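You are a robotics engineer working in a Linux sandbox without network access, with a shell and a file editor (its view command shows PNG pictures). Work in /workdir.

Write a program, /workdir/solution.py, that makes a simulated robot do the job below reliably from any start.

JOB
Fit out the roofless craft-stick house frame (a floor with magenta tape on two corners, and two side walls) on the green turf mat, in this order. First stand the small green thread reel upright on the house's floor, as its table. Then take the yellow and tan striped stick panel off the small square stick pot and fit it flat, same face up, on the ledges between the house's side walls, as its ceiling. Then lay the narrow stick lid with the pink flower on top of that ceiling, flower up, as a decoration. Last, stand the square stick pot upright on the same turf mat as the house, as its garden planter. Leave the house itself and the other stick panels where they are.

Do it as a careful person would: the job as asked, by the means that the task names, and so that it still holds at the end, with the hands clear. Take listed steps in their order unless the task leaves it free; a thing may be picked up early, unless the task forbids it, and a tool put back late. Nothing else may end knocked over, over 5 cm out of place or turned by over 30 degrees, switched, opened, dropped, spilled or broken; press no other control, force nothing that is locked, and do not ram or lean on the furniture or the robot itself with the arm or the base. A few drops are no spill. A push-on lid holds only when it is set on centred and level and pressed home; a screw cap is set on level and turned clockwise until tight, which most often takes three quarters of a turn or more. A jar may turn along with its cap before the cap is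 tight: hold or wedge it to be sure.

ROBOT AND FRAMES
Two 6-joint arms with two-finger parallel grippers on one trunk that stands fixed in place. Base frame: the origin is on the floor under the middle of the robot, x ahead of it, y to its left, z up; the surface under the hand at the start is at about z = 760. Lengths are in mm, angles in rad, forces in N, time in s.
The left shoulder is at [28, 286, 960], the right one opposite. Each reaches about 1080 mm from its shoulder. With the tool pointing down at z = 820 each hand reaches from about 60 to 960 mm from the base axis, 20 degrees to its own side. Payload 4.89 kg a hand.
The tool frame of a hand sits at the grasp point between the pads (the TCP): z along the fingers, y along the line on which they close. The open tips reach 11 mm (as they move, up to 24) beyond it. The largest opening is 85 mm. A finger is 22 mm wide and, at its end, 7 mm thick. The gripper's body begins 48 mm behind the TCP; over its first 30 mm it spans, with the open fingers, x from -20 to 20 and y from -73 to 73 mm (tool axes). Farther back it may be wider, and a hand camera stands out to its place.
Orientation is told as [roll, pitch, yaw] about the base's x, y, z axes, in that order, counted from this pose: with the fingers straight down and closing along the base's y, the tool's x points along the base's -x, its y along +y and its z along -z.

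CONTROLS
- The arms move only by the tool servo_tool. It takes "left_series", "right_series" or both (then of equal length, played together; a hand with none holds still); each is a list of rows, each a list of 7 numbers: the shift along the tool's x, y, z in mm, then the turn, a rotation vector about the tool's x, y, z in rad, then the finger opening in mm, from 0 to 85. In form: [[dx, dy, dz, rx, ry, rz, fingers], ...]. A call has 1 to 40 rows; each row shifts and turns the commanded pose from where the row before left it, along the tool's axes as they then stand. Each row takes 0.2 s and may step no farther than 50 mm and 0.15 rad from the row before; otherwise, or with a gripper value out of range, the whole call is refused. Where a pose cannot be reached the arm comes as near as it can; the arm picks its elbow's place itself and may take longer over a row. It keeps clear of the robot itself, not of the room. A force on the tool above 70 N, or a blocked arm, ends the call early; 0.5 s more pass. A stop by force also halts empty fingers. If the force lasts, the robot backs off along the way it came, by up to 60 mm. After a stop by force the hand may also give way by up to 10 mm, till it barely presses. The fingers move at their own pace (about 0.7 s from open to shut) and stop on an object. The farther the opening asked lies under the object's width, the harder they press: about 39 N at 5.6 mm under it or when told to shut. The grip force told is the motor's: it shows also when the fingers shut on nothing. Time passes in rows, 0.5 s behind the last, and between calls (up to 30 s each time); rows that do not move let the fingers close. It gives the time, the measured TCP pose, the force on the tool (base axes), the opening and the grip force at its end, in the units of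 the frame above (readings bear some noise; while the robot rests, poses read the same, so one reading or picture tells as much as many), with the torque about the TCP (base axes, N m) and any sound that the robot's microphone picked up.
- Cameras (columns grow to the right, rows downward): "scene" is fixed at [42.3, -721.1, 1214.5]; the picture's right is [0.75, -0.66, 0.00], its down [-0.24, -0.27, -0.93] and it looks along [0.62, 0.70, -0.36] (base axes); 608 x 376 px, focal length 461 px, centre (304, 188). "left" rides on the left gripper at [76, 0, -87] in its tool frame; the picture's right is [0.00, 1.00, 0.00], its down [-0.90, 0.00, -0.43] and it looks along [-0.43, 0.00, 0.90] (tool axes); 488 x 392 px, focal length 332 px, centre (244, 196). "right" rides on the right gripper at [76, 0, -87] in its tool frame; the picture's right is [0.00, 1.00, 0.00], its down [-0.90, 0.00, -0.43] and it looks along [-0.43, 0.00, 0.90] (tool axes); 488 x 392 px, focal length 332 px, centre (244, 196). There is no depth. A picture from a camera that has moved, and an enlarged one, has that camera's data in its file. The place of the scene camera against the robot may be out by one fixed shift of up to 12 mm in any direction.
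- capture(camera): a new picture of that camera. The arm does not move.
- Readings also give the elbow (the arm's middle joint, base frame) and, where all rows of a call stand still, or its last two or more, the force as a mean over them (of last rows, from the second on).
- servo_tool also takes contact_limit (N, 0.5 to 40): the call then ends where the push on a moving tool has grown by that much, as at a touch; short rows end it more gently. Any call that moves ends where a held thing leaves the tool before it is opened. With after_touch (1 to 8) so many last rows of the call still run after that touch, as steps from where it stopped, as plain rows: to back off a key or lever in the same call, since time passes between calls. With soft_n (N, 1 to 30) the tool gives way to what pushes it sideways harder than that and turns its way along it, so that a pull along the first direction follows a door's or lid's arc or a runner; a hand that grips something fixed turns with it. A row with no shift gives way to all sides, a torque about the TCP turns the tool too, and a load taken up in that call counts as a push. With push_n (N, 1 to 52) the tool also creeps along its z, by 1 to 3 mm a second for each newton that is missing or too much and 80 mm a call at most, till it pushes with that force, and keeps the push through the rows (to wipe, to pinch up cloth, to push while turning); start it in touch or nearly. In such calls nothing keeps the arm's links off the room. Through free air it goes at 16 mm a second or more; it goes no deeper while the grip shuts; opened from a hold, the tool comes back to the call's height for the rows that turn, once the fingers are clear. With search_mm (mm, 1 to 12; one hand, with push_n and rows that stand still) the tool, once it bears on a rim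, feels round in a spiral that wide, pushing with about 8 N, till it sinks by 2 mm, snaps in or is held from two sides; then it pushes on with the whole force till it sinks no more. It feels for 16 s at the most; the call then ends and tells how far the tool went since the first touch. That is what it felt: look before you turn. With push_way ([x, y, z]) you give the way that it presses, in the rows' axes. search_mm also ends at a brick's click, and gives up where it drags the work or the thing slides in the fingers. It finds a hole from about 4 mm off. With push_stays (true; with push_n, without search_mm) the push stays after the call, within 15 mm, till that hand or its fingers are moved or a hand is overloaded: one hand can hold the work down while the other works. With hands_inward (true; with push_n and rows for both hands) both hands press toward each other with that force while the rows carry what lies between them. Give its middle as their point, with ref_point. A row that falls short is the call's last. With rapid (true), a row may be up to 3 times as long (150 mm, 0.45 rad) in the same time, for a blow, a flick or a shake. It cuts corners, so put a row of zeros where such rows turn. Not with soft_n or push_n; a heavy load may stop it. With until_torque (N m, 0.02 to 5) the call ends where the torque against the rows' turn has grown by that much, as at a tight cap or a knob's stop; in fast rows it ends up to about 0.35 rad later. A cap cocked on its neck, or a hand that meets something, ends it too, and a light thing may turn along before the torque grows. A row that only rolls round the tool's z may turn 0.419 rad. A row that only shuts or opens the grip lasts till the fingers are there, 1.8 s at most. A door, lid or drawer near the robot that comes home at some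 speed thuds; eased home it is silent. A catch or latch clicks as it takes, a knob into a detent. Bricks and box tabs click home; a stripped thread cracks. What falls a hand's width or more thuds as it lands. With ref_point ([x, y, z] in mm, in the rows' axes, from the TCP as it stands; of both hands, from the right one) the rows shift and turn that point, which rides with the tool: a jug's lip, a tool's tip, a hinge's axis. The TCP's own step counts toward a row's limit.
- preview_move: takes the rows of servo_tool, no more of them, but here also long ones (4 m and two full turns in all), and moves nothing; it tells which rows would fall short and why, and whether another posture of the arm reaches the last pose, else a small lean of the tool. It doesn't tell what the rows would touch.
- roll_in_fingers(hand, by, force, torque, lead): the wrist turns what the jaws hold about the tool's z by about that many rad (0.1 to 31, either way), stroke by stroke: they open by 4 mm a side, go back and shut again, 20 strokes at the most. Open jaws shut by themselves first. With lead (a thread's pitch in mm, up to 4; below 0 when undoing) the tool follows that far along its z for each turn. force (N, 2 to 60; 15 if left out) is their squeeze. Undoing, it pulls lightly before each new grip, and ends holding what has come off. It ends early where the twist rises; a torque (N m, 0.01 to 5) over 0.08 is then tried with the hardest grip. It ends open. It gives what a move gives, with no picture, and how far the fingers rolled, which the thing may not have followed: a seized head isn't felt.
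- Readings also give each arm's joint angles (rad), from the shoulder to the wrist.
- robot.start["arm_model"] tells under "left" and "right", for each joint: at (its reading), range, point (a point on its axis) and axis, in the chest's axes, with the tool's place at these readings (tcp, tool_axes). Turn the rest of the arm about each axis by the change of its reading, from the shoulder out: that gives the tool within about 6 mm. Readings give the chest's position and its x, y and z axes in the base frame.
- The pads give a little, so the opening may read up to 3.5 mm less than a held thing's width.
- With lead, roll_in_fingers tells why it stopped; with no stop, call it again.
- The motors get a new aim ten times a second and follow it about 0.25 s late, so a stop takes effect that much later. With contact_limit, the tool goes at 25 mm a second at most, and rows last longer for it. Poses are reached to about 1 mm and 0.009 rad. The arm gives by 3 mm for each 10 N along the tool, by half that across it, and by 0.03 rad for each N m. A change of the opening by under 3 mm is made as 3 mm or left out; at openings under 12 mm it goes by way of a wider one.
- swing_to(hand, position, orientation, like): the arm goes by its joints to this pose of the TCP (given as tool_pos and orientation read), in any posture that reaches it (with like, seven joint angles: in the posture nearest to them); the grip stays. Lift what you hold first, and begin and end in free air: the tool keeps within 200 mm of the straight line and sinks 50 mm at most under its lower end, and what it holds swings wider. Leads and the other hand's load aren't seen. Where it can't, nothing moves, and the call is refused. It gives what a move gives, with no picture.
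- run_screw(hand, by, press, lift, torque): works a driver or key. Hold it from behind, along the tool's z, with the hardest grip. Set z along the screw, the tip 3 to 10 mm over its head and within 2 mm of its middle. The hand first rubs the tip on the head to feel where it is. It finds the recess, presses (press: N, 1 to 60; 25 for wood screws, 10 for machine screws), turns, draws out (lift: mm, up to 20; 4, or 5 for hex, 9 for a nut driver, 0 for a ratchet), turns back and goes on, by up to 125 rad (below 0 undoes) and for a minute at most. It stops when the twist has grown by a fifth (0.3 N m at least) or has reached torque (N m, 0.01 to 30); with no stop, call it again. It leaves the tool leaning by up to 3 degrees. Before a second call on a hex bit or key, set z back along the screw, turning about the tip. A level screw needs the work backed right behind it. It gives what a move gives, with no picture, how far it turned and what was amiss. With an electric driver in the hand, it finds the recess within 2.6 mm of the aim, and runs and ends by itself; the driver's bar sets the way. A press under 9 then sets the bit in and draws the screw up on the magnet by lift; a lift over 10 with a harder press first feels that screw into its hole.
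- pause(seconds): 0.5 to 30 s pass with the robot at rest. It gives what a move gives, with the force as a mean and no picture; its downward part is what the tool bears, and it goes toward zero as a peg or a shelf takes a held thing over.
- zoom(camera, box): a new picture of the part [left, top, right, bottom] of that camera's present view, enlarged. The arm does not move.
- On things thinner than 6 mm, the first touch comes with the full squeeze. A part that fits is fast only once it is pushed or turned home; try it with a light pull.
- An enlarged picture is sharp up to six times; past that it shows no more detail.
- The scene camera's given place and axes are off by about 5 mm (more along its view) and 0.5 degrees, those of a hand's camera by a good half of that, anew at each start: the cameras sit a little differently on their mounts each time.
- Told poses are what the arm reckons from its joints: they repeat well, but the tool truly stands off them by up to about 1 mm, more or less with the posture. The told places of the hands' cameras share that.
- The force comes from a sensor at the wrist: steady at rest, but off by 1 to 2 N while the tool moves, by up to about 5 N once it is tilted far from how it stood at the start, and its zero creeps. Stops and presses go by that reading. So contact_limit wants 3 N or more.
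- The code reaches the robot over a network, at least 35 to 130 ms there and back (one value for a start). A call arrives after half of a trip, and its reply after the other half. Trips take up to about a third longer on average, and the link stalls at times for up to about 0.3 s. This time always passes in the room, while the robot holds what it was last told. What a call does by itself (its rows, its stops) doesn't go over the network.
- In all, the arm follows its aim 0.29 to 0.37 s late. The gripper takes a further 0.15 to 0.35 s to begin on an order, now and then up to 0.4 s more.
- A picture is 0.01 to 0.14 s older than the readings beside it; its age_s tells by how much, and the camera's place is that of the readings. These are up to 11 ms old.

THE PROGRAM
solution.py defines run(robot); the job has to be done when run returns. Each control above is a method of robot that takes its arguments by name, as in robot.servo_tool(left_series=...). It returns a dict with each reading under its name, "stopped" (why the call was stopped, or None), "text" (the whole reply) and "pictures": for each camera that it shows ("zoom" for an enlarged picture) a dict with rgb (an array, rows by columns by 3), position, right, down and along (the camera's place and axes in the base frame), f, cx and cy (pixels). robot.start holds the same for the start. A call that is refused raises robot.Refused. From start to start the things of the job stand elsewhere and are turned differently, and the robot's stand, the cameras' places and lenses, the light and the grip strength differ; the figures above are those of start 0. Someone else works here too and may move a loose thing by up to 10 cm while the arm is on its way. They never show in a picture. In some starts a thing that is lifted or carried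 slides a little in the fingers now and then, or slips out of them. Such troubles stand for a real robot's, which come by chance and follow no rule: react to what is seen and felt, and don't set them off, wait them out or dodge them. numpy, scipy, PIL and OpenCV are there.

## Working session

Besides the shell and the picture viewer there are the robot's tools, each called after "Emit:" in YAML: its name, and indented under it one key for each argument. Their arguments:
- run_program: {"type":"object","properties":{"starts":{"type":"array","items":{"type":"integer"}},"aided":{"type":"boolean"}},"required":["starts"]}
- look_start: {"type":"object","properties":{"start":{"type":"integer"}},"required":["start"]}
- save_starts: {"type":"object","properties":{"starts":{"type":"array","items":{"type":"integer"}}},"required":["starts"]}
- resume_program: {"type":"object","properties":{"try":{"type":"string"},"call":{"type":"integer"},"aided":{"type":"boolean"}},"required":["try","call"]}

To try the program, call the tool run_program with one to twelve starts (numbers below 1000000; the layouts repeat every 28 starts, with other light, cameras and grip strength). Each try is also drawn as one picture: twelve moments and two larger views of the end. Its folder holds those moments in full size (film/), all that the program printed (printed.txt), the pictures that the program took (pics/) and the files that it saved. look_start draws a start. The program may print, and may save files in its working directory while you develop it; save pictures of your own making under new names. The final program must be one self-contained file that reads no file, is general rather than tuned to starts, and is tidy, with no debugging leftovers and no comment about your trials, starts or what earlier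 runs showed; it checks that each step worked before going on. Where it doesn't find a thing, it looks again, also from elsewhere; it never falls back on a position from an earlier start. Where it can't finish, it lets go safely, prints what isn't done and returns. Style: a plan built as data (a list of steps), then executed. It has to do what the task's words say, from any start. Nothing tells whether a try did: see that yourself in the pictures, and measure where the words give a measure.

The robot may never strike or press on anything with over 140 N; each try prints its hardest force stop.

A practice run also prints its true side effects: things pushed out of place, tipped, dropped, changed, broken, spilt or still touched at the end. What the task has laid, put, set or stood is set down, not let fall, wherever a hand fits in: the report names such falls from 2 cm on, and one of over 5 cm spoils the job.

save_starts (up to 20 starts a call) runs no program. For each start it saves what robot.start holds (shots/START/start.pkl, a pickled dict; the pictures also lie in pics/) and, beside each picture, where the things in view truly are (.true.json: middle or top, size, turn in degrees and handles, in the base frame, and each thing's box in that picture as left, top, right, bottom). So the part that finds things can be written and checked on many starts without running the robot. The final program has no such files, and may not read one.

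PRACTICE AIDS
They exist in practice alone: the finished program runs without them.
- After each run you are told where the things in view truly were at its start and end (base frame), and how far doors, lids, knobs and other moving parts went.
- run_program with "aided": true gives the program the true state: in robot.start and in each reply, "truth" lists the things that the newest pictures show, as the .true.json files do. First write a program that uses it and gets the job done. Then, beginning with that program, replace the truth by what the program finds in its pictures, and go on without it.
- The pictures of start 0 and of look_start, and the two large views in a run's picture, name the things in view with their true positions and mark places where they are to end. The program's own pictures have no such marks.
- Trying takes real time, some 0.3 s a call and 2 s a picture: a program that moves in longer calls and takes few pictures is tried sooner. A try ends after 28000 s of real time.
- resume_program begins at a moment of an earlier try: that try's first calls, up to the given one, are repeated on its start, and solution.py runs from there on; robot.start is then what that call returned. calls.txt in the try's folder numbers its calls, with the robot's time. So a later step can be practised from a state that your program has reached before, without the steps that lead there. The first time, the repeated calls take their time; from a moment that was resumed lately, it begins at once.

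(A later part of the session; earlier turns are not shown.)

```bash
cd /workdir && cat src/30_hand.py && cat dev/x10.py && cat dev/exp.sh mk.sh
```

```text
# ---------------------------------------------------------------- arms

WRIST_UNDER = (0.3, 0.4, 0.0, 1.5, 2.5, 1.57, 0.0)      # the posture with the longest reach
WRIST_OVER = (0.3, 0.4, 0.0, 1.5, -0.2, -1.57, 0.0)     # keeps the wrist off the table under a flat tool
CAMERA_MOUNT = Pose([76, 0, -87], squared_up(np.array([[0, -0.902, -0.431], [1, 0, 0], [0, -0.431, 0.902]])))
SAFE_Z = 960.0
PARKING = np.array([500.0, 540.0, 1080.0])


def hand_hull(opening):
    """Points on the gripper, its camera and the wrist, in the tool's frame."""
    half = opening / 2
    return np.r_[block((-11, 11), np.kron([-1, 1], half + np.array([0, 8])), tip_reach(opening) - np.arange(0, 31, 10)),
                 block((-14, 14), np.kron([-1, 1], half + np.array([0, 14, 28])), (-20, -35)),
                 block((-20, 20), np.linspace(-1, 1, 9) * (45 + 0.66 * half), (-48, -63, -78)),
                 block((-40, 40), range(-40, 41, 20), (-100, -130, -160, -200)),
                 block((60, 95), (-25, 0, 25), (-75, -105))]


def camera_pose(target, distance, heading, dip, roll):
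    """The tool pose from which the hand's camera looks at `target` along that heading and dip."""
    camera = pointing(heading, dip, roll) @ yawed(math.pi / 2)
    return Pose(np.asarray(target) - distance * camera[:, 2], camera) @ CAMERA_MOUNT.inverse()


class Kinematics:
    """The arm model that the robot tells at the start."""

    JOINTS = [0, 1, 3, 4, 5, 6]

    def __init__(self, start, name):
        model = start["arm_model"][name]
        chest = Pose(start["chest position"], squared_up(np.array(start["chest axes"]).T))
        self.zero = np.array(model["at"])
        self.limits = np.array(model["range"])
        self.limits[3, 0] = 0.3
        self.points = chest(model["point"])
        self.axes = np.array(model["axis"]) @ chest.R.T
        self.tool = chest @ Pose(model["tcp"], squared_up(np.array(model["tool_axes"]).T))

    def forward(self, q):
        """The tool's pose, and a point and the axis of each joint."""
        frame, points, axes = Pose(), [], []
        for j in self.JOINTS:
            points.append(frame(self.points[j]))
            axes.append(frame.R @ self.axes[j])
            spin = cv2.Rodrigues(self.axes[j] * (q[j] - self.zero[j]))[0]
            frame = frame @ Pose(self.points[j] - spin @ self.points[j], spin)
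        return frame @ self.tool, np.array(points), np.array(axes)

    def solve(self, goal, seed, free_roll=False, spare=0.04):
        """Joint angles near `seed` that reach `goal` and stay `spare` inside their limits, or None."""
        q = np.array(seed, float)
        for _ in range(40):
            tool, points, axes = self.forward(q)
            miss = np.r_[(goal.p - tool.p) / 300, turn_vector(goal.R @ tool.R.T)]
            if np.abs(miss).max() < 1e-3:
                break
            jacobian = np.r_[np.cross(axes, tool.p - points).T / 300, axes.T]
            step = np.linalg.solve(jacobian.T @ jacobian + 1e-3 * np.eye(6), jacobian.T @ miss)
            q[self.JOINTS] += step * min(1.0, 0.4 / np.abs(step).max())
            q[3] = max(q[3], 0.1)
        else:
            return None
        if free_roll:
            q[6] = wrap(q[6])
        inside = (q > self.limits[:, 0] + spare) & (q < self.limits[:, 1] - spare)
        same_wrist = q[5] * np.sign(seed[5]) > 0.2 + spare
        outer = np.r_[points[3:], [tool.p]][:, :2]
        off_trunk = np.linalg.norm(outer, axis=1).min() > 220 + 200 * spare
        off_mount = (np.linalg.norm(outer - points[0, :2], axis=1) - [180, 180, 250, 180]).min() > 200 * spare
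        off_table = points[:, 2].min() > TABLE_Z + 60
        return q if inside[self.JOINTS].all() and same_wrist and off_trunk and off_mount and off_table else None

    def line(self, start, q, goal, stride=40.0, spare=0.04):
        """Poses on a straight line to `goal`, yawing whichever way round the wrist allows, and the last angles."""
        twist = Rotation.from_matrix(goal.R @ start.R.T).as_quat()
        short_way = wrap(2 * math.atan2(twist[2], twist[3]))
        for yaw in (short_way, short_way - math.copysign(2 * math.pi, short_way)):
            rest = turn_vector(start.R.T @ yawed(-yaw) @ goal.R)
            count = math.ceil(max(np.linalg.norm(goal.p - start.p) / stride,
                                  (abs(yaw) + np.linalg.norm(rest)) / 0.13, 1))
            poses, angles = [], q
            for t in np.arange(1, count + 1) / count:
                poses.append(Pose(start.p + t * (goal.p - start.p), yawed(t * yaw) @ start.R @ turn(t * rest)))
                angles = self.solve(poses[-1], angles, spare=spare)
                if angles is None:
                    break
            else:
                return poses, angles
        return None, None

    def can_follow(self, poses, posture):
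        """Joint angles at the first of these poses if straight lines through them all can be run, else None."""
        first = q = self.solve(poses[0], posture, free_roll=True, spare=0.1)
        for start, goal in zip(poses, poses[1:]):
            if q is not None:
                q = self.line(start, q, goal, stride=80.0, spare=0.1)[1]
        return None if q is None else first


class Hand:
    """One arm with its gripper and camera."""

    def __init__(self, robot, name):
        self.robot, self.name = robot, name
        self.side = 1 if name == "left" else -1
        self.arm = Kinematics(robot.start, name)
        self.reading = robot.start
        self.aim = self.pose
        self.opening = 85.0
        self.white = None
        self.mount, self.mount_clarity = CAMERA_MOUNT, 0.3

    @property
    def pose(self):
        angles = self.reading[self.name + "_orientation"]
        return Pose(self.reading[self.name + "_tool_pos"], Rotation.from_euler("xyz", angles).as_matrix() @ TOOL_DOWN)

    @property
    def joints(self):
        return np.array(self.reading[self.name + "_joint angles"])

    @property
    def width(self):
        return self.reading[self.name + "_width"]

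    def _play(self, poses, openings, **options):
        """Send the tool through these poses. Tells why it stopped early, or None."""
        rows, last = [], self.aim
        for pose, opening in zip(poses, openings):
            step = last.inverse() @ pose
            rows.append([float(v) for v in (*step.p, *turn_vector(step.R), opening)])
            last = pose
        for first in range(0, len(rows), 40):
            self.reading = self.robot.servo_tool(**{self.name + "_series": rows[first:first + 40]}, **options)
            if self.reading["stopped"]:
                self.aim = self.pose
                return self.reading["stopped"]
        self.aim = last
        return None

    def _confirm(self, goal, stopped):
        miss = goal.inverse() @ self.pose
        if stopped or np.linalg.norm(miss.p) > 6 or np.linalg.norm(turn_vector(miss.R)) > 0.05:
            self.aim = self.pose
            raise Trouble(f"the {self.name} hand did not get where it was sent ({stopped or 'it fell short'})")
        self.aim = goal @ Pose(0.25 * miss.p, turn(0.25 * turn_vector(miss.R)))

    def move(self, goal, opening=None, stride=40.0, **options):
        """Go straight to `goal`, `stride` mm a row."""
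        poses, _ = self.arm.line(self.aim, self.joints, goal, stride)
        if poses is None:
            raise Trouble(f"the {self.name} arm has no straight way to its next pose")
        if opening is not None:
            self.opening = opening
        self._confirm(goal, self._play(poses, [self.opening] * len(poses), **options))

    def lower(self, depth):
        """Sink by `depth` at most, till something is touched. Tells whether it was."""
        count = math.ceil(depth / 1.5)
        start = self.aim
        poses = [start + UP * (-depth * k / count) for k in range(1, count + 1)]
        stopped = self._play(poses, [self.opening] * count, contact_limit=3)
        self.aim = Pose(self.aim.p, start.R)
        return stopped is not None

    def fingers(self, *openings, press=0):
        """Step the fingers through these openings, bearing down with `press` N. Tells whether all were run."""
        options = {"push_n": press, "push_way": (self.aim.R.T @ -UP).tolist()} if press else {}
        self.opening = openings[-1]
        stopped = self._play([self.aim] * len(openings), openings, **options)
        if press:
            self.aim = Pose(self.pose.p, self.aim.R)
        return not stopped

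    def wait(self, seconds):
        self.reading = self.robot.pause(seconds=seconds)

    def swing(self, goal, joints):
        angles = Rotation.from_matrix(goal.R @ TOOL_DOWN).as_euler("xyz")
        self.reading = self.robot.swing_to(hand=self.name, position=goal.p.tolist(), orientation=angles.tolist(),
                                           like=[float(v) for v in joints])
        self._confirm(goal, self.reading["stopped"])

    def cross(self, goal, joints):
        """Go through free air to `goal`: straight if the wrist allows, once unwound; else draw back and swing."""
        unwind = joints[6] - self.joints[6]
        if abs(unwind) > 2.5:
            way_round = np.sign(self.arm.axes[6] @ self.arm.tool.R[:, 2])
            poses = [self.aim @ Pose(R=yawed(way_round * angle)) for angle in np.linspace(0, unwind, 17)[1:]]
            self._confirm(poses[-1], self._play(poses, [self.opening] * len(poses)))
        if self.arm.line(self.aim, self.joints, goal)[0] is None:
            with suppress(Trouble):
                self.move(self.aim + (PARKING * [1, self.side, 1] - self.aim.p) / 2)
        if self.arm.line(self.aim, self.joints, goal)[0] is None:
            self.swing(goal, joints)
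        self.move(goal)

    def travel(self, goal, joints):
        """Go up, across and down to `goal` in the posture of `joints`. The posture is changed out at the side."""
        if self.aim.p[2] < SAFE_Z - 5:
            self.move(self.aim + UP * (SAFE_Z - self.aim.p[2]))
        if self.joints[5] * joints[5] < 0:
            self.park()
            self.swing(*self.parking(joints))
        if goal.p[2] < SAFE_Z:
            self.cross(goal + UP * (SAFE_Z - goal.p[2]), joints)
            self.move(goal)
        else:
            self.cross(goal, joints)

    def parking(self, joints):
        """A pose out of the way in the posture of `joints`, and its joint angles."""
        posture, axes = (WRIST_UNDER, pointing(0, rad(80), 0)) if joints[5] > 0 else (WRIST_OVER, pointing(0, rad(35)))
        pose = Pose(PARKING * [1, self.side, 1], axes)
        return pose, self.arm.solve(pose, posture, free_roll=True)

    def park(self):
        pose, joints = self.parking(self.joints)
        if np.linalg.norm(pose.p - self.aim.p) > 5:
            self.travel(pose, joints)

    def face(self, target, distance, heading, dip, rolls, postures=(WRIST_UNDER, WRIST_OVER)):
        """Bring the camera to look at `target`, with the roll and posture that are nearest. Tells whether it can."""
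        goals = [camera_pose(target, distance, heading, dip, roll) for roll in rolls]
        ways = [(goal, self.arm.solve(goal, posture, free_roll=True, spare=0.1))
                for goal in goals for posture in postures]
        ways = [(goal, joints) for goal, joints in ways if joints is not None]
        if ways:
            self.travel(*min(ways, key=lambda way: abs(way[1] - self.joints).sum()))
        return bool(ways)

    def _view(self, picture):
        return View(picture, self.pose @ self.mount, self.white, map(self.pose, finger_solids(self.width)))

    def view(self):
        return self._view(self.robot.capture(camera=self.name)["pictures"][self.name])

    def close_up(self, target, half):
        """An enlarged view of what lies within `half` mm of `target`."""
        lens = self.robot.start["pictures"][self.name]
        size = np.array(lens["rgb"].shape[1::-1])
        local = (self.pose @ self.mount).inverse()(target)
        reach = size * min(half * lens["f"] / local[2] / size[1], 0.5)
        centre = np.clip([lens["cx"], lens["cy"]] + lens["f"] * local[:2] / local[2], reach, size - reach)
        box = [int(v) for v in (*(centre - reach), *(centre + reach))]
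        return self._view(self.robot.zoom(camera=self.name, box=box)["pictures"]["zoom"])

    def overview(self, y):
        """A view straight down on the table. The white paper gives the colour balance, the fingers the mount."""
        if not self.face([520, y, TABLE_Z], 460, 0, math.pi / 2, [0], [WRIST_UNDER]):
            raise Trouble(f"the {self.name} hand cannot get over the table")
        picture = self.robot.capture(camera=self.name)["pictures"][self.name]
        if self.white is None:
            pixels = picture["rgb"].reshape(-1, 3).astype(float)
            self.white = np.median(pixels[pixels.sum(axis=1) > np.median(pixels.sum(axis=1))], axis=0)
        clarity, mount = mount_from_fingers(View(picture, CAMERA_MOUNT, self.white), self.width)
        if clarity > self.mount_clarity:
            self.mount, self.mount_clarity = mount, clarity
        return self._view(picture)

# drop things on purpose in the exposed part of their route
DROPS={'pot':2}; _D={'at':None,'rng':None,'bad':0}
ZONES={'lid':[(4,.3,1),(5,.2,1),(6,.05,.6),(6,.05,.6)],'pot':[(4,.52,.72)],'reel':[(3,.5,1),(4,.1,.5),(4,.5,.9)]}
_c0=Job.carry
def _carry(job,goal,stride=20.0):
    h,e,trail=job.load; n=e.thing.name
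    if DROPS.get(n) and not trail:
        z=ZONES[n][_D['rng'].integers(len(ZONES[n]))]; _D['at']=(z[0],_D['rng'].uniform(*z[1:]))
    if DROPS.get(n) and len(trail)==_D['at'][0]:
        DROPS[n]-=1; h.move(Pose(h.aim.p+_D['at'][1]*(goal.p-h.aim.p),goal.R),stride=stride)
        at=job.house.inverse()((h.pose@e.grips[0].hold.inverse()).p); h.fingers(min(85,h.width+8)); job.load=None; h.wait(1); h.move(h.aim.moved(z=-20)); h.view()
        _D['note']=f"{n} from {at}"; raise Trouble('dropped')
    _c0(job,goal,stride)
Job.carry=_carry
_s0=Job.search
def _search(job,e):
    try: return _s0(job,e)
    finally:
        if _D.get('note'):
            o=_T[_NAMES[e.thing.name]]; _log('DROP',_D.pop('note'),'to',job.house.inverse()(o['centre']),'yaw',o['yaw'],'tilt',o['tilt'],'view',_S['k'])
Job.search=_search
def run(robot):
    _D['rng']=np.random.default_rng(int(robot.start['pictures']['scene']['rgb'].sum())); job=Job(robot)
    for says,action,*details in [PLAN[i] for i in (0,1,3,5)]:
        bad=0
        while bad<4:
            try: action(job,*details); _log('DONE',says); break
            except (Trouble,robot.Refused) as t:
                if str(t)=='dropped': bad=0
                else: bad+=1; _log('TROUBLE',str(t)[:120]); job.failed.append(job.choice)
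                with suppress(Trouble,robot.Refused): job.stand_down()
        else: print('Not done',says)
    job.stand_down()
#!/bin/bash
# exp.sh file.py : library + experiment run() + spy
cd /workdir; cat src/*.py "$1" dev/spy.py > solution.py; python3 -c "import ast;ast.parse(open('solution.py').read())"
#!/bin/bash
cd /workdir; if [ "$1" = final ]; then cat src/*.py > solution.py; else cat src/*.py dev/spy.py > solution.py; fi; python -m py_compile solution.py
```

```bash
cd /workdir && ls runs | tail -12 && for s in 12 18; do echo "== $s"; grep -E "DROP|TROUBLE| search |choose" runs/041_start$s/log.txt | head -50; done
```

```text
039_start111
040_start101
040_start106
040_start107
040_start109
040_start111
041_start12
041_start17
041_start18
041_start2
041_start4
041_start7
== 12
[ 18  32.6] choose left 0 [0] crowd 1.7 goal [943.5 -12.  934.7] house err [-1.5 -0.   2.7] 0.0 tilt None
[ 57  94.3] search pot [650.2 133.1 760. ] 0 err [ 0.3 -0.   0. ] 0.3 tilt 0
[ 60  97.5] choose left -90 [0] crowd 4.9 goal [842.   78.3 839.7] house err [-1.5 -0.   2.7] 0.0 tilt None
[ 93 149.3] DROP pot from [-170.8   98.    -0.1] to [-250.1  229.5  -76.7] yaw 90.0 tilt 180 view 31
[ 93 149.3] search upturned pot [676.2 192.  760. ] 1 true [676.0, 197.0, 783.0] 90.0 tilt 180
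[ 93 149.3] choose right 1 [0] crowd 6.8 goal [520. -40. 760.] house err [-1.5 -0.   2.7] 0.0 tilt None
[111 184.1] choose right -65 [0] crowd 0.6 goal [520. -40. 760.] house err [-1.5 -0.   2.7] 0.0 tilt None
[128 210.6] choose right -65 [0] crowd 0.4 goal [520. -40. 760.] house err [-1.5 -0.   2.7] 0.0 tilt None
[161 269.1] search pot [517.2 -45.2 760. ] -73 err [-1.2 -0.2  0. ] -0.8 tilt 0
[165 278.7] choose left -66 [0] crowd 5.8 goal [842.5  72.3 839.7] house err [-1.5 -0.   2.7] 0.0 tilt None
[174 292.4] TROUBLE the left hand did not get where it was sent (stopped in row 2 (left hand): the held thing left the tool; the commanded p
[193 327.9] search pot [494.7 -65.7 760. ] -78 err [-1.5  0.   0. ] 0.2 tilt 0
[197 338.1] choose left 12 [0] crowd 6.9 goal [842.3  74.3 839.7] house err [-1.5 -0.   2.7] 0.0 tilt None
[230 389.1] DROP pot from [-166.5   93.9    0.2] to [-317.   107.4  -72.7] yaw -136.0 tilt 90 view 67
[230 389.1] search tipped pot [616.7  68.4 760. ] -45 true [619.0, 70.0, 787.0] -136.0 tilt 90
[230 389.1] choose right -45 [0] crowd 5.4 goal [520. -40. 760.] house err [-1.5 -0.   2.7] 0.0 tilt None
[243 415.3] TROUBLE the right hand did not get where it was sent (stopped in row 8 (right hand): the held thing left the tool; the commanded
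[262 452.1] search upturned pot [444.6 -50.6 760. ] -83 true [459.0, -55.0, 793.0] -125.0 tilt 78
[262 452.1] choose right 97 [0] crowd 6.4 goal [560.  20. 760.] house err [-1.5 -0.   2.7] 0.0 tilt None
[268 460.0] choose right 97 [0] crowd 6.4 goal [560.  20. 760.] house err [-1.5 -0.   2.7] 0.0 tilt None
[275 467.0] TROUBLE the right hand did not get where it was sent (stopped in row 4 (right hand): the force on the tool changed by as much as
[294 502.5] search upturned pot [444.5 -51.2 760. ] -83 true [457.0, -55.0, 793.0] -126.0 tilt 78
[294 502.5] choose right -83 [0] crowd 5.5 goal [560.  20. 760.] house err [-1.5 -0.   2.7] 0.0 tilt None
[298 508.9] choose right -90 [0] crowd 6.5 goal [560.  20. 760.] house err [-1.5 -0.   2.7] 0.0 tilt None
[307 519.5] choose right -90 [0] crowd 6.5 goal [560.  20. 760.] house err [-1.5 -0.   2.7] 0.0 tilt None
[316 529.8] choose right -90 [0] crowd 6.5 goal [560.  20. 760.] house err [-1.5 -0.   2.7] 0.0 tilt None
[325 540.4] choose right -90 [0] crowd 6.5 goal [560.  20. 760.] house err [-1.5 -0.   2.7] 0.0 tilt None
[334 550.8] TROUBLE the upturned pot does not stay in one place
[352 583.8] search upturned pot [444.7 -51.5 760. ] -83 true [457.0, -55.0, 793.0] -126.0 tilt 78
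[352 583.8] choose right -83 [1] crowd 5.7 goal [560.  20. 760.] house err [-1.5 -0.   2.7] 0.0 tilt None
[358 592.6] choose right -83 [1] crowd 5.7 goal [560.  20. 760.] house err [-1.5 -0.   2.7] 0.0 tilt None
[362 596.1] TROUBLE the upturned pot is no longer where it was seen
== 18
[ 18  32.2] choose left 0 [0] crowd 3.0 goal [894.8 -12.1 933.4] house err [-0.2 -0.1  1.4] 0.1 tilt None
[ 57  95.2] search pot [599.7 133.2 760. ] 1 err [-0.2  0.1  0. ] 0.6 tilt 0
[ 60  98.3] choose left -89 [0] crowd 2.8 goal [791.   79.8 838.4] house err [-0.2 -0.1  1.4] 0.1 tilt None
[ 71 116.4] TROUBLE the left hand did not get where it was sent (stopped in row 7 (left hand): the held thing left the tool; the commanded p
[ 89 143.6] search pot [580.9  94.5 760. ] 26 err [-0.7  0.2  0. ] 0.0 tilt 0
[ 92 146.6] choose left -64 [1] crowd 3.7 goal [791.   79.8 838.4] house err [-0.2 -0.1  1.4] 0.1 tilt None
[125 195.7] DROP pot from [-155.3   99.6   -1.1] to [-323.5  140.8  -69.4] yaw 124.0 tilt 90 view 41
[125 195.7] search tipped pot [561.3  97.8 760. ] 33 true [561.0, 102.0, 789.0] 124.0 tilt 90
[125 195.7] choose right 33 [3] crowd 3.5 goal [500. -40. 760.] house err [-0.2 -0.1  1.4] 0.1 tilt None
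[143 230.7] choose right -65 [0] crowd 0.4 goal [500. -40. 760.] house err [-0.2 -0.1  1.4] 0.1 tilt None
[147 237.3] choose right -52 [0] crowd 0.4 goal [500. -40. 760.] house err [-0.2 -0.1  1.4] 0.1 tilt None
[180 295.3] search upturned pot [498.9 -33.9 760. ] -60 true [501.0, -33.0, 783.0] 32.0 tilt 180
[180 295.3] choose right -60 [0] crowd 8.8 goal [560. 100. 760.] house err [-0.2 -0.1  1.4] 0.1 tilt None
[192 314.5] TROUBLE the right hand did not get where it was sent (stopped in row 8 (right hand): the held thing left the tool; the commanded
[210 343.4] search upturned pot [552.2 114.6 760. ] -53 true [555.0, 116.0, 783.0] 39.0 tilt 180
[210 343.4] choose right 127 [0] crowd 8.7 goal [500. -40. 760.] house err [-0.2 -0.1  1.4] 0.1 tilt None
[228 379.1] choose right 115 [0] crowd 0.8 goal [500. -40. 760.] house err [-0.2 -0.1  1.4] 0.1 tilt None
[233 388.1] choose right -62 [0] crowd 0.6 goal [500. -40. 760.] house err [-0.2 -0.1  1.4] 0.1 tilt None
[239 398.2] choose right -62 [0] crowd 0.6 goal [500. -40. 760.] house err [-0.2 -0.1  1.4] 0.1 tilt None
[243 401.8] TROUBLE the upturned pot is no longer where it was seen
[259 428.8] search upturned pot [483.9  47.3 760. ] -52 true [483.0, 41.0, 783.0] -142.0 tilt 180
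[259 428.8] choose right 128 [0] crowd 8.3 goal [600. -20. 760.] house err [-0.2 -0.1  1.4] 0.1 tilt None
[277 463.8] choose right 115 [0] crowd 1.0 goal [600. -20. 760.] house err [-0.2 -0.1  1.4] 0.1 tilt None
[287 479.3] choose right -63 [0] crowd 1.1 goal [600. -20. 760.] house err [-0.2 -0.1  1.4] 0.1 tilt None
[304 510.2] choose right -65 [0] crowd 0.6 goal [600. -20. 760.] house err [-0.2 -0.1  1.4] 0.1 tilt None
[308 515.7] choose right -69 [0] crowd 1.0 goal [600. -20. 760.] house err [-0.2 -0.1  1.4] 0.1 tilt None
[341 573.0] search pot [596.8 -24.4 760. ] -72 err [-1.6 -0.4  0. ] 0.2 tilt 0
[345 582.4] choose left 18 [0] crowd 7.6 goal [791.   79.8 838.4] house err [-0.2 -0.1  1.4] 0.1 tilt None
[378 630.3] DROP pot from [-186.   100.    -0.2] to [-222.1   91.4  -61.4] yaw -70.0 tilt 90 view 106
[378 630.3] search upturned pot [674.6  57.9 760. ] 21 true [666.0, 61.0, 797.0] -70.0 tilt 90
[378 630.3] choose right -159 [0] crowd 7.6 goal [520.  20. 760.] house err [-0.2 -0.1  1.4] 0.1 tilt None
[388 647.7] choose left -65 [2] crowd 11.2 goal [520.  20. 760.] house err [-0.2 -0.1  1.4] 0.1 tilt None
[395 661.8] choose left -65 [2] crowd 11.2 goal [520.  20. 760.] house err [-0.2 -0.1  1.4] 0.1 tilt None
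[401 667.4] choose left -65 [2] crowd 11.2 goal [520.  20. 760.] house err [-0.2 -0.1  1.4] 0.1 tilt None
[418 693.5] choose right -65 [0] crowd 0.7 goal [520.  20. 760.] house err [-0.2 -0.1  1.4] 0.1 tilt None
[425 708.8] choose right -65 [0] crowd 0.7 goal [520.  20. 760.] house err [-0.2 -0.1  1.4] 0.1 tilt None
[434 719.0] TROUBLE no arm can take the upturned pot where it lies and bring it to its place
[451 749.4] search tipped pot [508.1  10.9 760. ] 25 true [509.0, 13.0, 797.0] -66.0 tilt 90
[451 749.4] choose right 25 [3] crowd 1.7 goal [600. 100. 760.] house err [-0.2 -0.1  1.4] 0.1 tilt None
[461 768.1] choose right -11 [0] crowd 6.7 goal [600. 100. 760.] house err [-0.2 -0.1  1.4] 0.1 tilt None
[465 773.9] TROUBLE the tipped pot is no longer where it was seen
[481 801.7] search tipped pot [508.   11.1 760. ] 25 true [509.0, 13.0, 797.0] -66.0 tilt 90
[481 801.7] choose right 25 [3] crowd 1.7 goal [600. 100. 760.] house err [-0.2 -0.1  1.4] 0.1 tilt None
[491 819.7] choose right 115 [0] crowd 2.2 goal [600. 100. 760.] house err [-0.2 -0.1  1.4] 0.1 tilt None
[496 827.4] choose right 24 [3] crowd 1.6 goal [600. 100. 760.] house err [-0.2 -0.1  1.4] 0.1 tilt None
[501 835.0] TROUBLE the tipped pot is no longer where it was seen
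[517 862.8] search tipped pot [508.1  11.  760. ] 25 true [509.0, 13.0, 797.0] -66.0 tilt 90
[517 862.8] choose right -155 [3] crowd 1.7 goal [600. 100. 760.] house err [-0.2 -0.1  1.4] 0.1 tilt None
[529 887.2] TROUBLE the right hand did not get where it was sent (stopped in row 2 (right hand): the held thing left the tool; the commanded
```

```bash
cd /workdir && cat dev/crop.py | head -40; ls runs/041_start18 | head -5; ls runs/041_start18/pics | tail -3; cat dev/spy.py
```

```text
"""crop.py out half cols run:name:v1,v2 ..."""
exec(open('/workdir/dev/v.py').read())
N={'reel':'green thread reel','lid':'flower lid','panel':'striped stick panel','pot':'square stick pot'}
ims=[]; half=float(sys.argv[2])
for a in sys.argv[4:]:
    R,n,vs=a.split(':')
    fs=[f'runs/{R}/v{int(k):02d}.pkl' for k in vs.split(',')] if vs[0]!='>' else sorted(glob.glob(f'runs/{R}/v*.pkl'),key=lambda f:int(f.split('/v')[-1][:-4]))[int(vs[1:].split('+')[0]):][:int(vs.split('+')[1])]
    for f in fs:
        d,v=getv(f); o=d['truth'][N[n]]; c=np.array(o['centre']); u=v.project(c); h=half/v.pixel_size(c)
        H,W=d['pic']['rgb'].shape[:2]
        if not(0<u[0]<W and 0<u[1]<H): continue
        M=np.array([[h/125,0,u[0]-h],[0,h/125,u[1]-h]])
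        i=cv2.warpAffine(np.ascontiguousarray(d['pic']['rgb'][...,::-1]),M,(250,250),flags=cv2.WARP_INVERSE_MAP|cv2.INTER_CUBIC)
        cv2.putText(i,f[5:-4].replace('_start','_')+f" t{o['tilt']} y{o['yaw']:.0f}",(3,12),0,0.4,(0,0,255),1); ims.append(i)
mont(ims,int(sys.argv[3]),sys.argv[1])
calls.txt
film
film.png
log.txt
pics
579_right.png
581_right.json
581_right.png


# ======== dev logging
import pickle,sys,traceback
np.set_printoptions(precision=1,suppress=True,linewidth=200)
_T={}; _S={'n':0,'t':0,'k':0}
_NAMES={'reel':'green thread reel','lid':'flower lid','panel':'striped stick panel','pot':'square stick pot'}
def _true(name):
    o=_T.get(_NAMES.get(name,name))
    if o is None: return None
    P=Pose(o.get('centre',o.get('top')),yawed(rad(o['yaw'])))
    if name=='reel': return Pose(P.p-[0,0,10])
    if name=='lid': return P@Pose([0,3.1,-13],yawed(rad(-6.3)))
    if name=='panel': return P@Pose([0,0,2],yawed(rad(90)))
    if name=='pot': return P@Pose(R=yawed(rad(90)))@Pose([-1.1,3.1,-23])
    return Pose(P.p,yawed(rad(4.5)))
def _err(name,pose):
    if name.split()[-1] in _NAMES and ' ' in name:
        o=_T.get(_NAMES[name.split()[-1]]); return o and f"true {o['centre']} {o['yaw']} tilt {o['tilt']}"
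    t=_true(name)
    if t is None: return ''
    return f"err {pose.p-t.p} {math.degrees(wrap(pose.yaw-t.yaw,math.pi)):.1f} tilt {_T[_NAMES.get(name,name)].get('tilt')}"
def _log(*a): print(f"[{_S['n']:3d} {_S['t']:5.1f}]",*a,flush=True)
class _Spy:
    def __init__(s,r):
        s.r=r; s.start=r.start; s.Refused=r.Refused
        for o in r.start.get('truth',[]): _T[o['name']]=o
    def __getattr__(s,k):
        def f(**a):
            _S['n']+=1; o=getattr(s.r,k)(**a); _S['t']=o.get('time_s',_S['t'])
            for t in o.get('truth',[]): _T[t['name']]=t
            snd=[l for l in o.get('text','').split('\n') if 'sound' in l.lower() or 'heard' in l.lower()]
            if (o.get('stopped') and 'as much as was asked' not in o['stopped']) or snd:
                h='left' if 'left_series' in a else 'right'
                _log('STOP',k,(o.get('stopped') or '')[:130],o.get(h+'_tool_pos'),o.get(h+'_force'),o.get(h+'_width'),snd)
            if k=='swing_to': _log('swing',a['hand'],np.array(a['position']))
            return o
        return f
def _patch():
    g=globals(); v0=Hand._view
    def _view(s,pic):
        v=v0(s,pic); _S['k']+=1; v.k=_S['k']
        pickle.dump(dict(pic=pic,tool=(s.pose.p,s.pose.R),mount=(s.mount.p,s.mount.R),white=s.white,width=s.width,hand=s.name,truth=dict(_T)),open(f"v{v.k:02d}.pkl",'wb')); return v
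    Hand._view=_view
    c0=clearest
    def cl(view,thing,poses,*a):
        poses=list(poses); r=c0(view,thing,poses,*a)
        if sys._getframe(1).f_code.co_name=='sight' or (r and sys._getframe(2).f_code.co_name!='sight'):
            _log(f'v{view.k:02d}',thing.name,[round(float(likeness(view,thing,p)),2) if p else None for p in poses],*((r.p,round(math.degrees(r.yaw)),_err(thing.name,r)) if r else ('NONE',)))
        return r
    g['clearest']=cl
    b0=best_first
    def bf(found):
        r=b0(found); _log('best',*[f'| {m.thing.name} {m.likeness:.2f} {np.round(m.pose.p)}' for m in r[:5]]); return r
    g['best_first']=bf
    h0=spot_house
    def sh(view):
        r=h0(view); _log(f'v{view.k:02d} house',*((round(float(agreement(view,HOUSE_EDGES,r)),2),r.p,_err('house frame floor',r)) if r else ('NONE',))); return r
    g['spot_house']=sh
    def after(cls,name,say):
        f0=getattr(cls,name)
        def f(s,*a,**k):
            r=f0(s,*a,**k); _log(name,*say(s,r,*a)); return r
        setattr(cls,name,f)
    after(Job,'choose',lambda s,r,e,p,goal:(r.hand.name,round(math.degrees((p@r.turn).yaw)),[i for i,x in enumerate(e.grips) if x is r.grip],'crowd',round(float(s.crowding((p@r.turn@r.grip.take)(hand_hull(e.opening)))),1),'goal',goal.p,'house',_err('house frame floor',s.house)))
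    after(Job,'grasp',lambda s,r,e,h:(h.width,h.pose.p))
    def inhand(s):
        h,n=s.load.hand,s.load.errand.thing.name; o=_T.get(_NAMES.get(n.split()[-1],n))
        return (n,h.pose.p,'w',h.width,'g',h.reading.get(h.name+'_grasp_force'))+(('in tool',h.pose.inverse()(o['centre']),'tilt',o['tilt']) if o else ())
    after(Job,'carry',lambda s,r,*a:inhand(s))
    after(Hand,'wait',lambda s,r,*a:[(n,_T[v]['centre'],_T[v]['yaw'],_T[v]['tilt']) for n,v in _NAMES.items() if v in _T])
    after(Job,'search',lambda s,r,*a:(r[0].name,r[1].p,round(math.degrees(r[1].yaw)),_err(r[0].name,r[1])))
    after(Job,'in_place',lambda s,r,*a:(r,))
    after(Job,'watch',lambda s,r,e,w,h:('hold',r.p,round(math.degrees(math.atan2(r.R[1,2],r.R[0,2])),1),'in house',(s.house.inverse()@w.hand.pose@r.inverse()).p))
    after(Hand,'lower',lambda s,r,d:(r,s.pose.p,s.reading.get(s.name+'_force')))
    after(Hand,'fingers',lambda s,r,*a:(r,s.width))
    after(Hand,'overview',lambda s,r,y:(s.name,round(float(s.mount_clarity),2),s.mount.p))
_run0=run
def run(robot):
    old=sys.stdout; sys.stdout=open('log.txt','w'); _patch()
    try: _run0(_Spy(robot))
    except Exception as e:
        traceback.print_exc(file=sys.stdout); print('EXC',repr(e)[:150],file=old)
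    finally: sys.stdout.close(); sys.stdout=old
    print(*[l[:150] for l in open('log.txt').read().split('\n') if l.startswith(('Could','Not done','All four'))],sep='\n')
```

```bash
cd /workdir && grep -n -E "^\[ *(2[5-9][0-9]|3[0-4][0-9]) " runs/041_start12/log.txt | grep -E " v[0-9]+ " | head -20; grep -E "^\[ *(3[7-9][0-9]|4[0-9][0-9]) " runs/041_start18/log.txt | grep -E " v[0-9]+ " | head -30; python dev/crop.py view/a.png 70 6 "041_start18:pot:>100+40" "041_start12:pot:>68+22"
```

```text
182:[266 458.0] v77 upturned pot [0.31] [447.4 -54.8 760. ] -84 true [459.0, -55.0, 793.0] -125.0 tilt 78
183:[268 460.0] v78 upturned pot [0.17] NONE
185:[272 463.5] v79 upturned pot [0.31] [447.7 -55.1 760. ] -83 true [458.0, -55.0, 793.0] -125.0 tilt 78
186:[274 465.5] v80 upturned pot [0.17] NONE
196:[298 508.9] v87 upturned pot [0.41, 0.55] [462.3 -45.  760. ] -90 true [457.0, -55.0, 793.0] -126.0 tilt 78
197:[298 508.9] v87 upturned pot [0.55] [462.3 -45.  760. ] -90 true [457.0, -55.0, 793.0] -126.0 tilt 78
199:[302 512.2] v88 upturned pot [0.49] [462.2 -45.9 760. ] -87 true [457.0, -55.0, 793.0] -126.0 tilt 78
200:[304 514.2] v89 upturned pot [0.45] [460.9 -39.5 760. ] -91 true [457.0, -55.0, 793.0] -126.0 tilt 78
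201:[306 517.5] v90 upturned pot [0.33] [450.9 -51.8 760. ] -87 true [457.0, -55.0, 793.0] -126.0 tilt 78
203:[311 522.8] v91 upturned pot [0.49] [462.1 -46.1 760. ] -87 true [457.0, -55.0, 793.0] -126.0 tilt 78
204:[313 524.7] v92 upturned pot [0.45] [460.8 -39.5 760. ] -92 true [457.0, -55.0, 793.0] -126.0 tilt 78
205:[315 527.9] v93 upturned pot [0.32] [450.9 -52.  760. ] -88 true [457.0, -55.0, 793.0] -126.0 tilt 78
207:[320 533.1] v94 upturned pot [0.49, 0.51] [461.5 -49.5 760. ] -83 true [457.0, -55.0, 793.0] -126.0 tilt 78
208:[322 535.3] v95 upturned pot [0.45] [460.8 -39.5 760. ] -92 true [457.0, -55.0, 793.0] -126.0 tilt 78
209:[324 538.4] v96 upturned pot [0.34] [451.1 -51.8 760. ] -87 true [457.0, -55.0, 793.0] -126.0 tilt 78
211:[329 543.6] v97 upturned pot [0.49, 0.5] [461.4 -49.4 760. ] -83 true [457.0, -55.0, 793.0] -126.0 tilt 78
212:[331 545.6] v98 upturned pot [0.45] [460.8 -39.6 760. ] -91 true [457.0, -55.0, 793.0] -126.0 tilt 78
213:[333 548.8] v99 upturned pot [0.34] [451. -52. 760.] -88 true [457.0, -55.0, 793.0] -126.0 tilt 78
[383 640.5] v107 upturned pot [0.46] [676.4  57.7 760. ] 23 true [666.0, 61.0, 797.0] -70.0 tilt 90
[385 642.5] v108 upturned pot [0.62] [678.4  60.4 760. ] 23 true [666.0, 61.0, 797.0] -70.0 tilt 90
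[385 642.5] v108 upturned pot [0.62] [678.4  60.4 760. ] 23 true [666.0, 61.0, 797.0] -70.0 tilt 90
[387 645.7] v109 upturned pot [0.46, 0.54] [675.5  68.9 760. ] -65 true [666.0, 61.0, 797.0] -70.0 tilt 90
[387 645.7] v109 upturned pot [0.54] [675.5  68.9 760. ] -65 true [666.0, 61.0, 797.0] -70.0 tilt 90
[393 659.9] v110 upturned pot [0.3] [667.1  60.6 760. ] -65 true [666.0, 61.0, 797.0] -70.0 tilt 90
[395 661.8] v111 upturned pot [0.15] NONE
[399 665.4] v112 upturned pot [0.31] [667.1  61.  760. ] -66 true [666.0, 61.0, 797.0] -70.0 tilt 90
[401 667.4] v113 upturned pot [0.37] [660.1  58.2 760. ] -71 true [666.0, 61.0, 797.0] -70.0 tilt 90
[405 671.0] v114 upturned pot [0.32] [667.   60.9 760. ] -66 true [666.0, 61.0, 797.0] -70.0 tilt 90
[407 673.0] v115 upturned pot [0.18] NONE
[409 676.4] v116 upturned pot [0.25] NONE
[423 706.5] v117 upturned pot [0.33] [516.4  15.9 760. ] -64 true [509.0, 13.0, 797.0] -66.0 tilt 90
[425 708.8] v118 upturned pot [0.28] NONE
[429 712.6] v119 upturned pot [0.36] [516.1  15.9 760. ] -63 true [509.0, 13.0, 797.0] -66.0 tilt 90
[431 714.5] v120 upturned pot [0.26] NONE
[433 717.3] v121 upturned pot [0.07, 0.51] [510.8   5.5 760. ] 24 true [509.0, 13.0, 797.0] -66.0 tilt 90
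[433 717.3] v121 upturned pot [0.51] [510.8   5.5 760. ] 24 true [509.0, 13.0, 797.0] -66.0 tilt 90
[456 761.0] v128 tipped pot [0.33] [508.4  20.2 760. ] 25 true [509.0, 13.0, 797.0] -66.0 tilt 90
[458 763.0] v129 tipped pot [0.37] [508.3  20.5 760. ] 25 true [509.0, 13.0, 797.0] -66.0 tilt 90
[460 766.2] v130 tipped pot [0.42, 0.52] [520.    9.5 760. ] -11 true [509.0, 13.0, 797.0] -66.0 tilt 90
[460 766.2] v130 tipped pot [0.52] [520.    9.5 760. ] -11 true [509.0, 13.0, 797.0] -66.0 tilt 90
[465 773.9] v131 tipped pot [0.12] NONE
[486 812.5] v138 tipped pot [0.32] [508.1  20.4 760. ] 25 true [509.0, 13.0, 797.0] -66.0 tilt 90
[488 814.5] v139 tipped pot [0.36] [508.4  20.5 760. ] 25 true [509.0, 13.0, 797.0] -66.0 tilt 90
[490 817.7] v140 tipped pot [0.43, 0.58] [504.   6. 760.] -65 true [509.0, 13.0, 797.0] -66.0 tilt 90
[490 817.7] v140 tipped pot [0.58] [504.   6. 760.] -65 true [509.0, 13.0, 797.0] -66.0 tilt 90
[496 827.4] v141 tipped pot [0.27, 0.68] [507.6  13.4 760. ] 24 true [509.0, 13.0, 797.0] -66.0 tilt 90
[496 827.4] v141 tipped pot [0.68] [507.6  13.4 760. ] 24 true [509.0, 13.0, 797.0] -66.0 tilt 90
```

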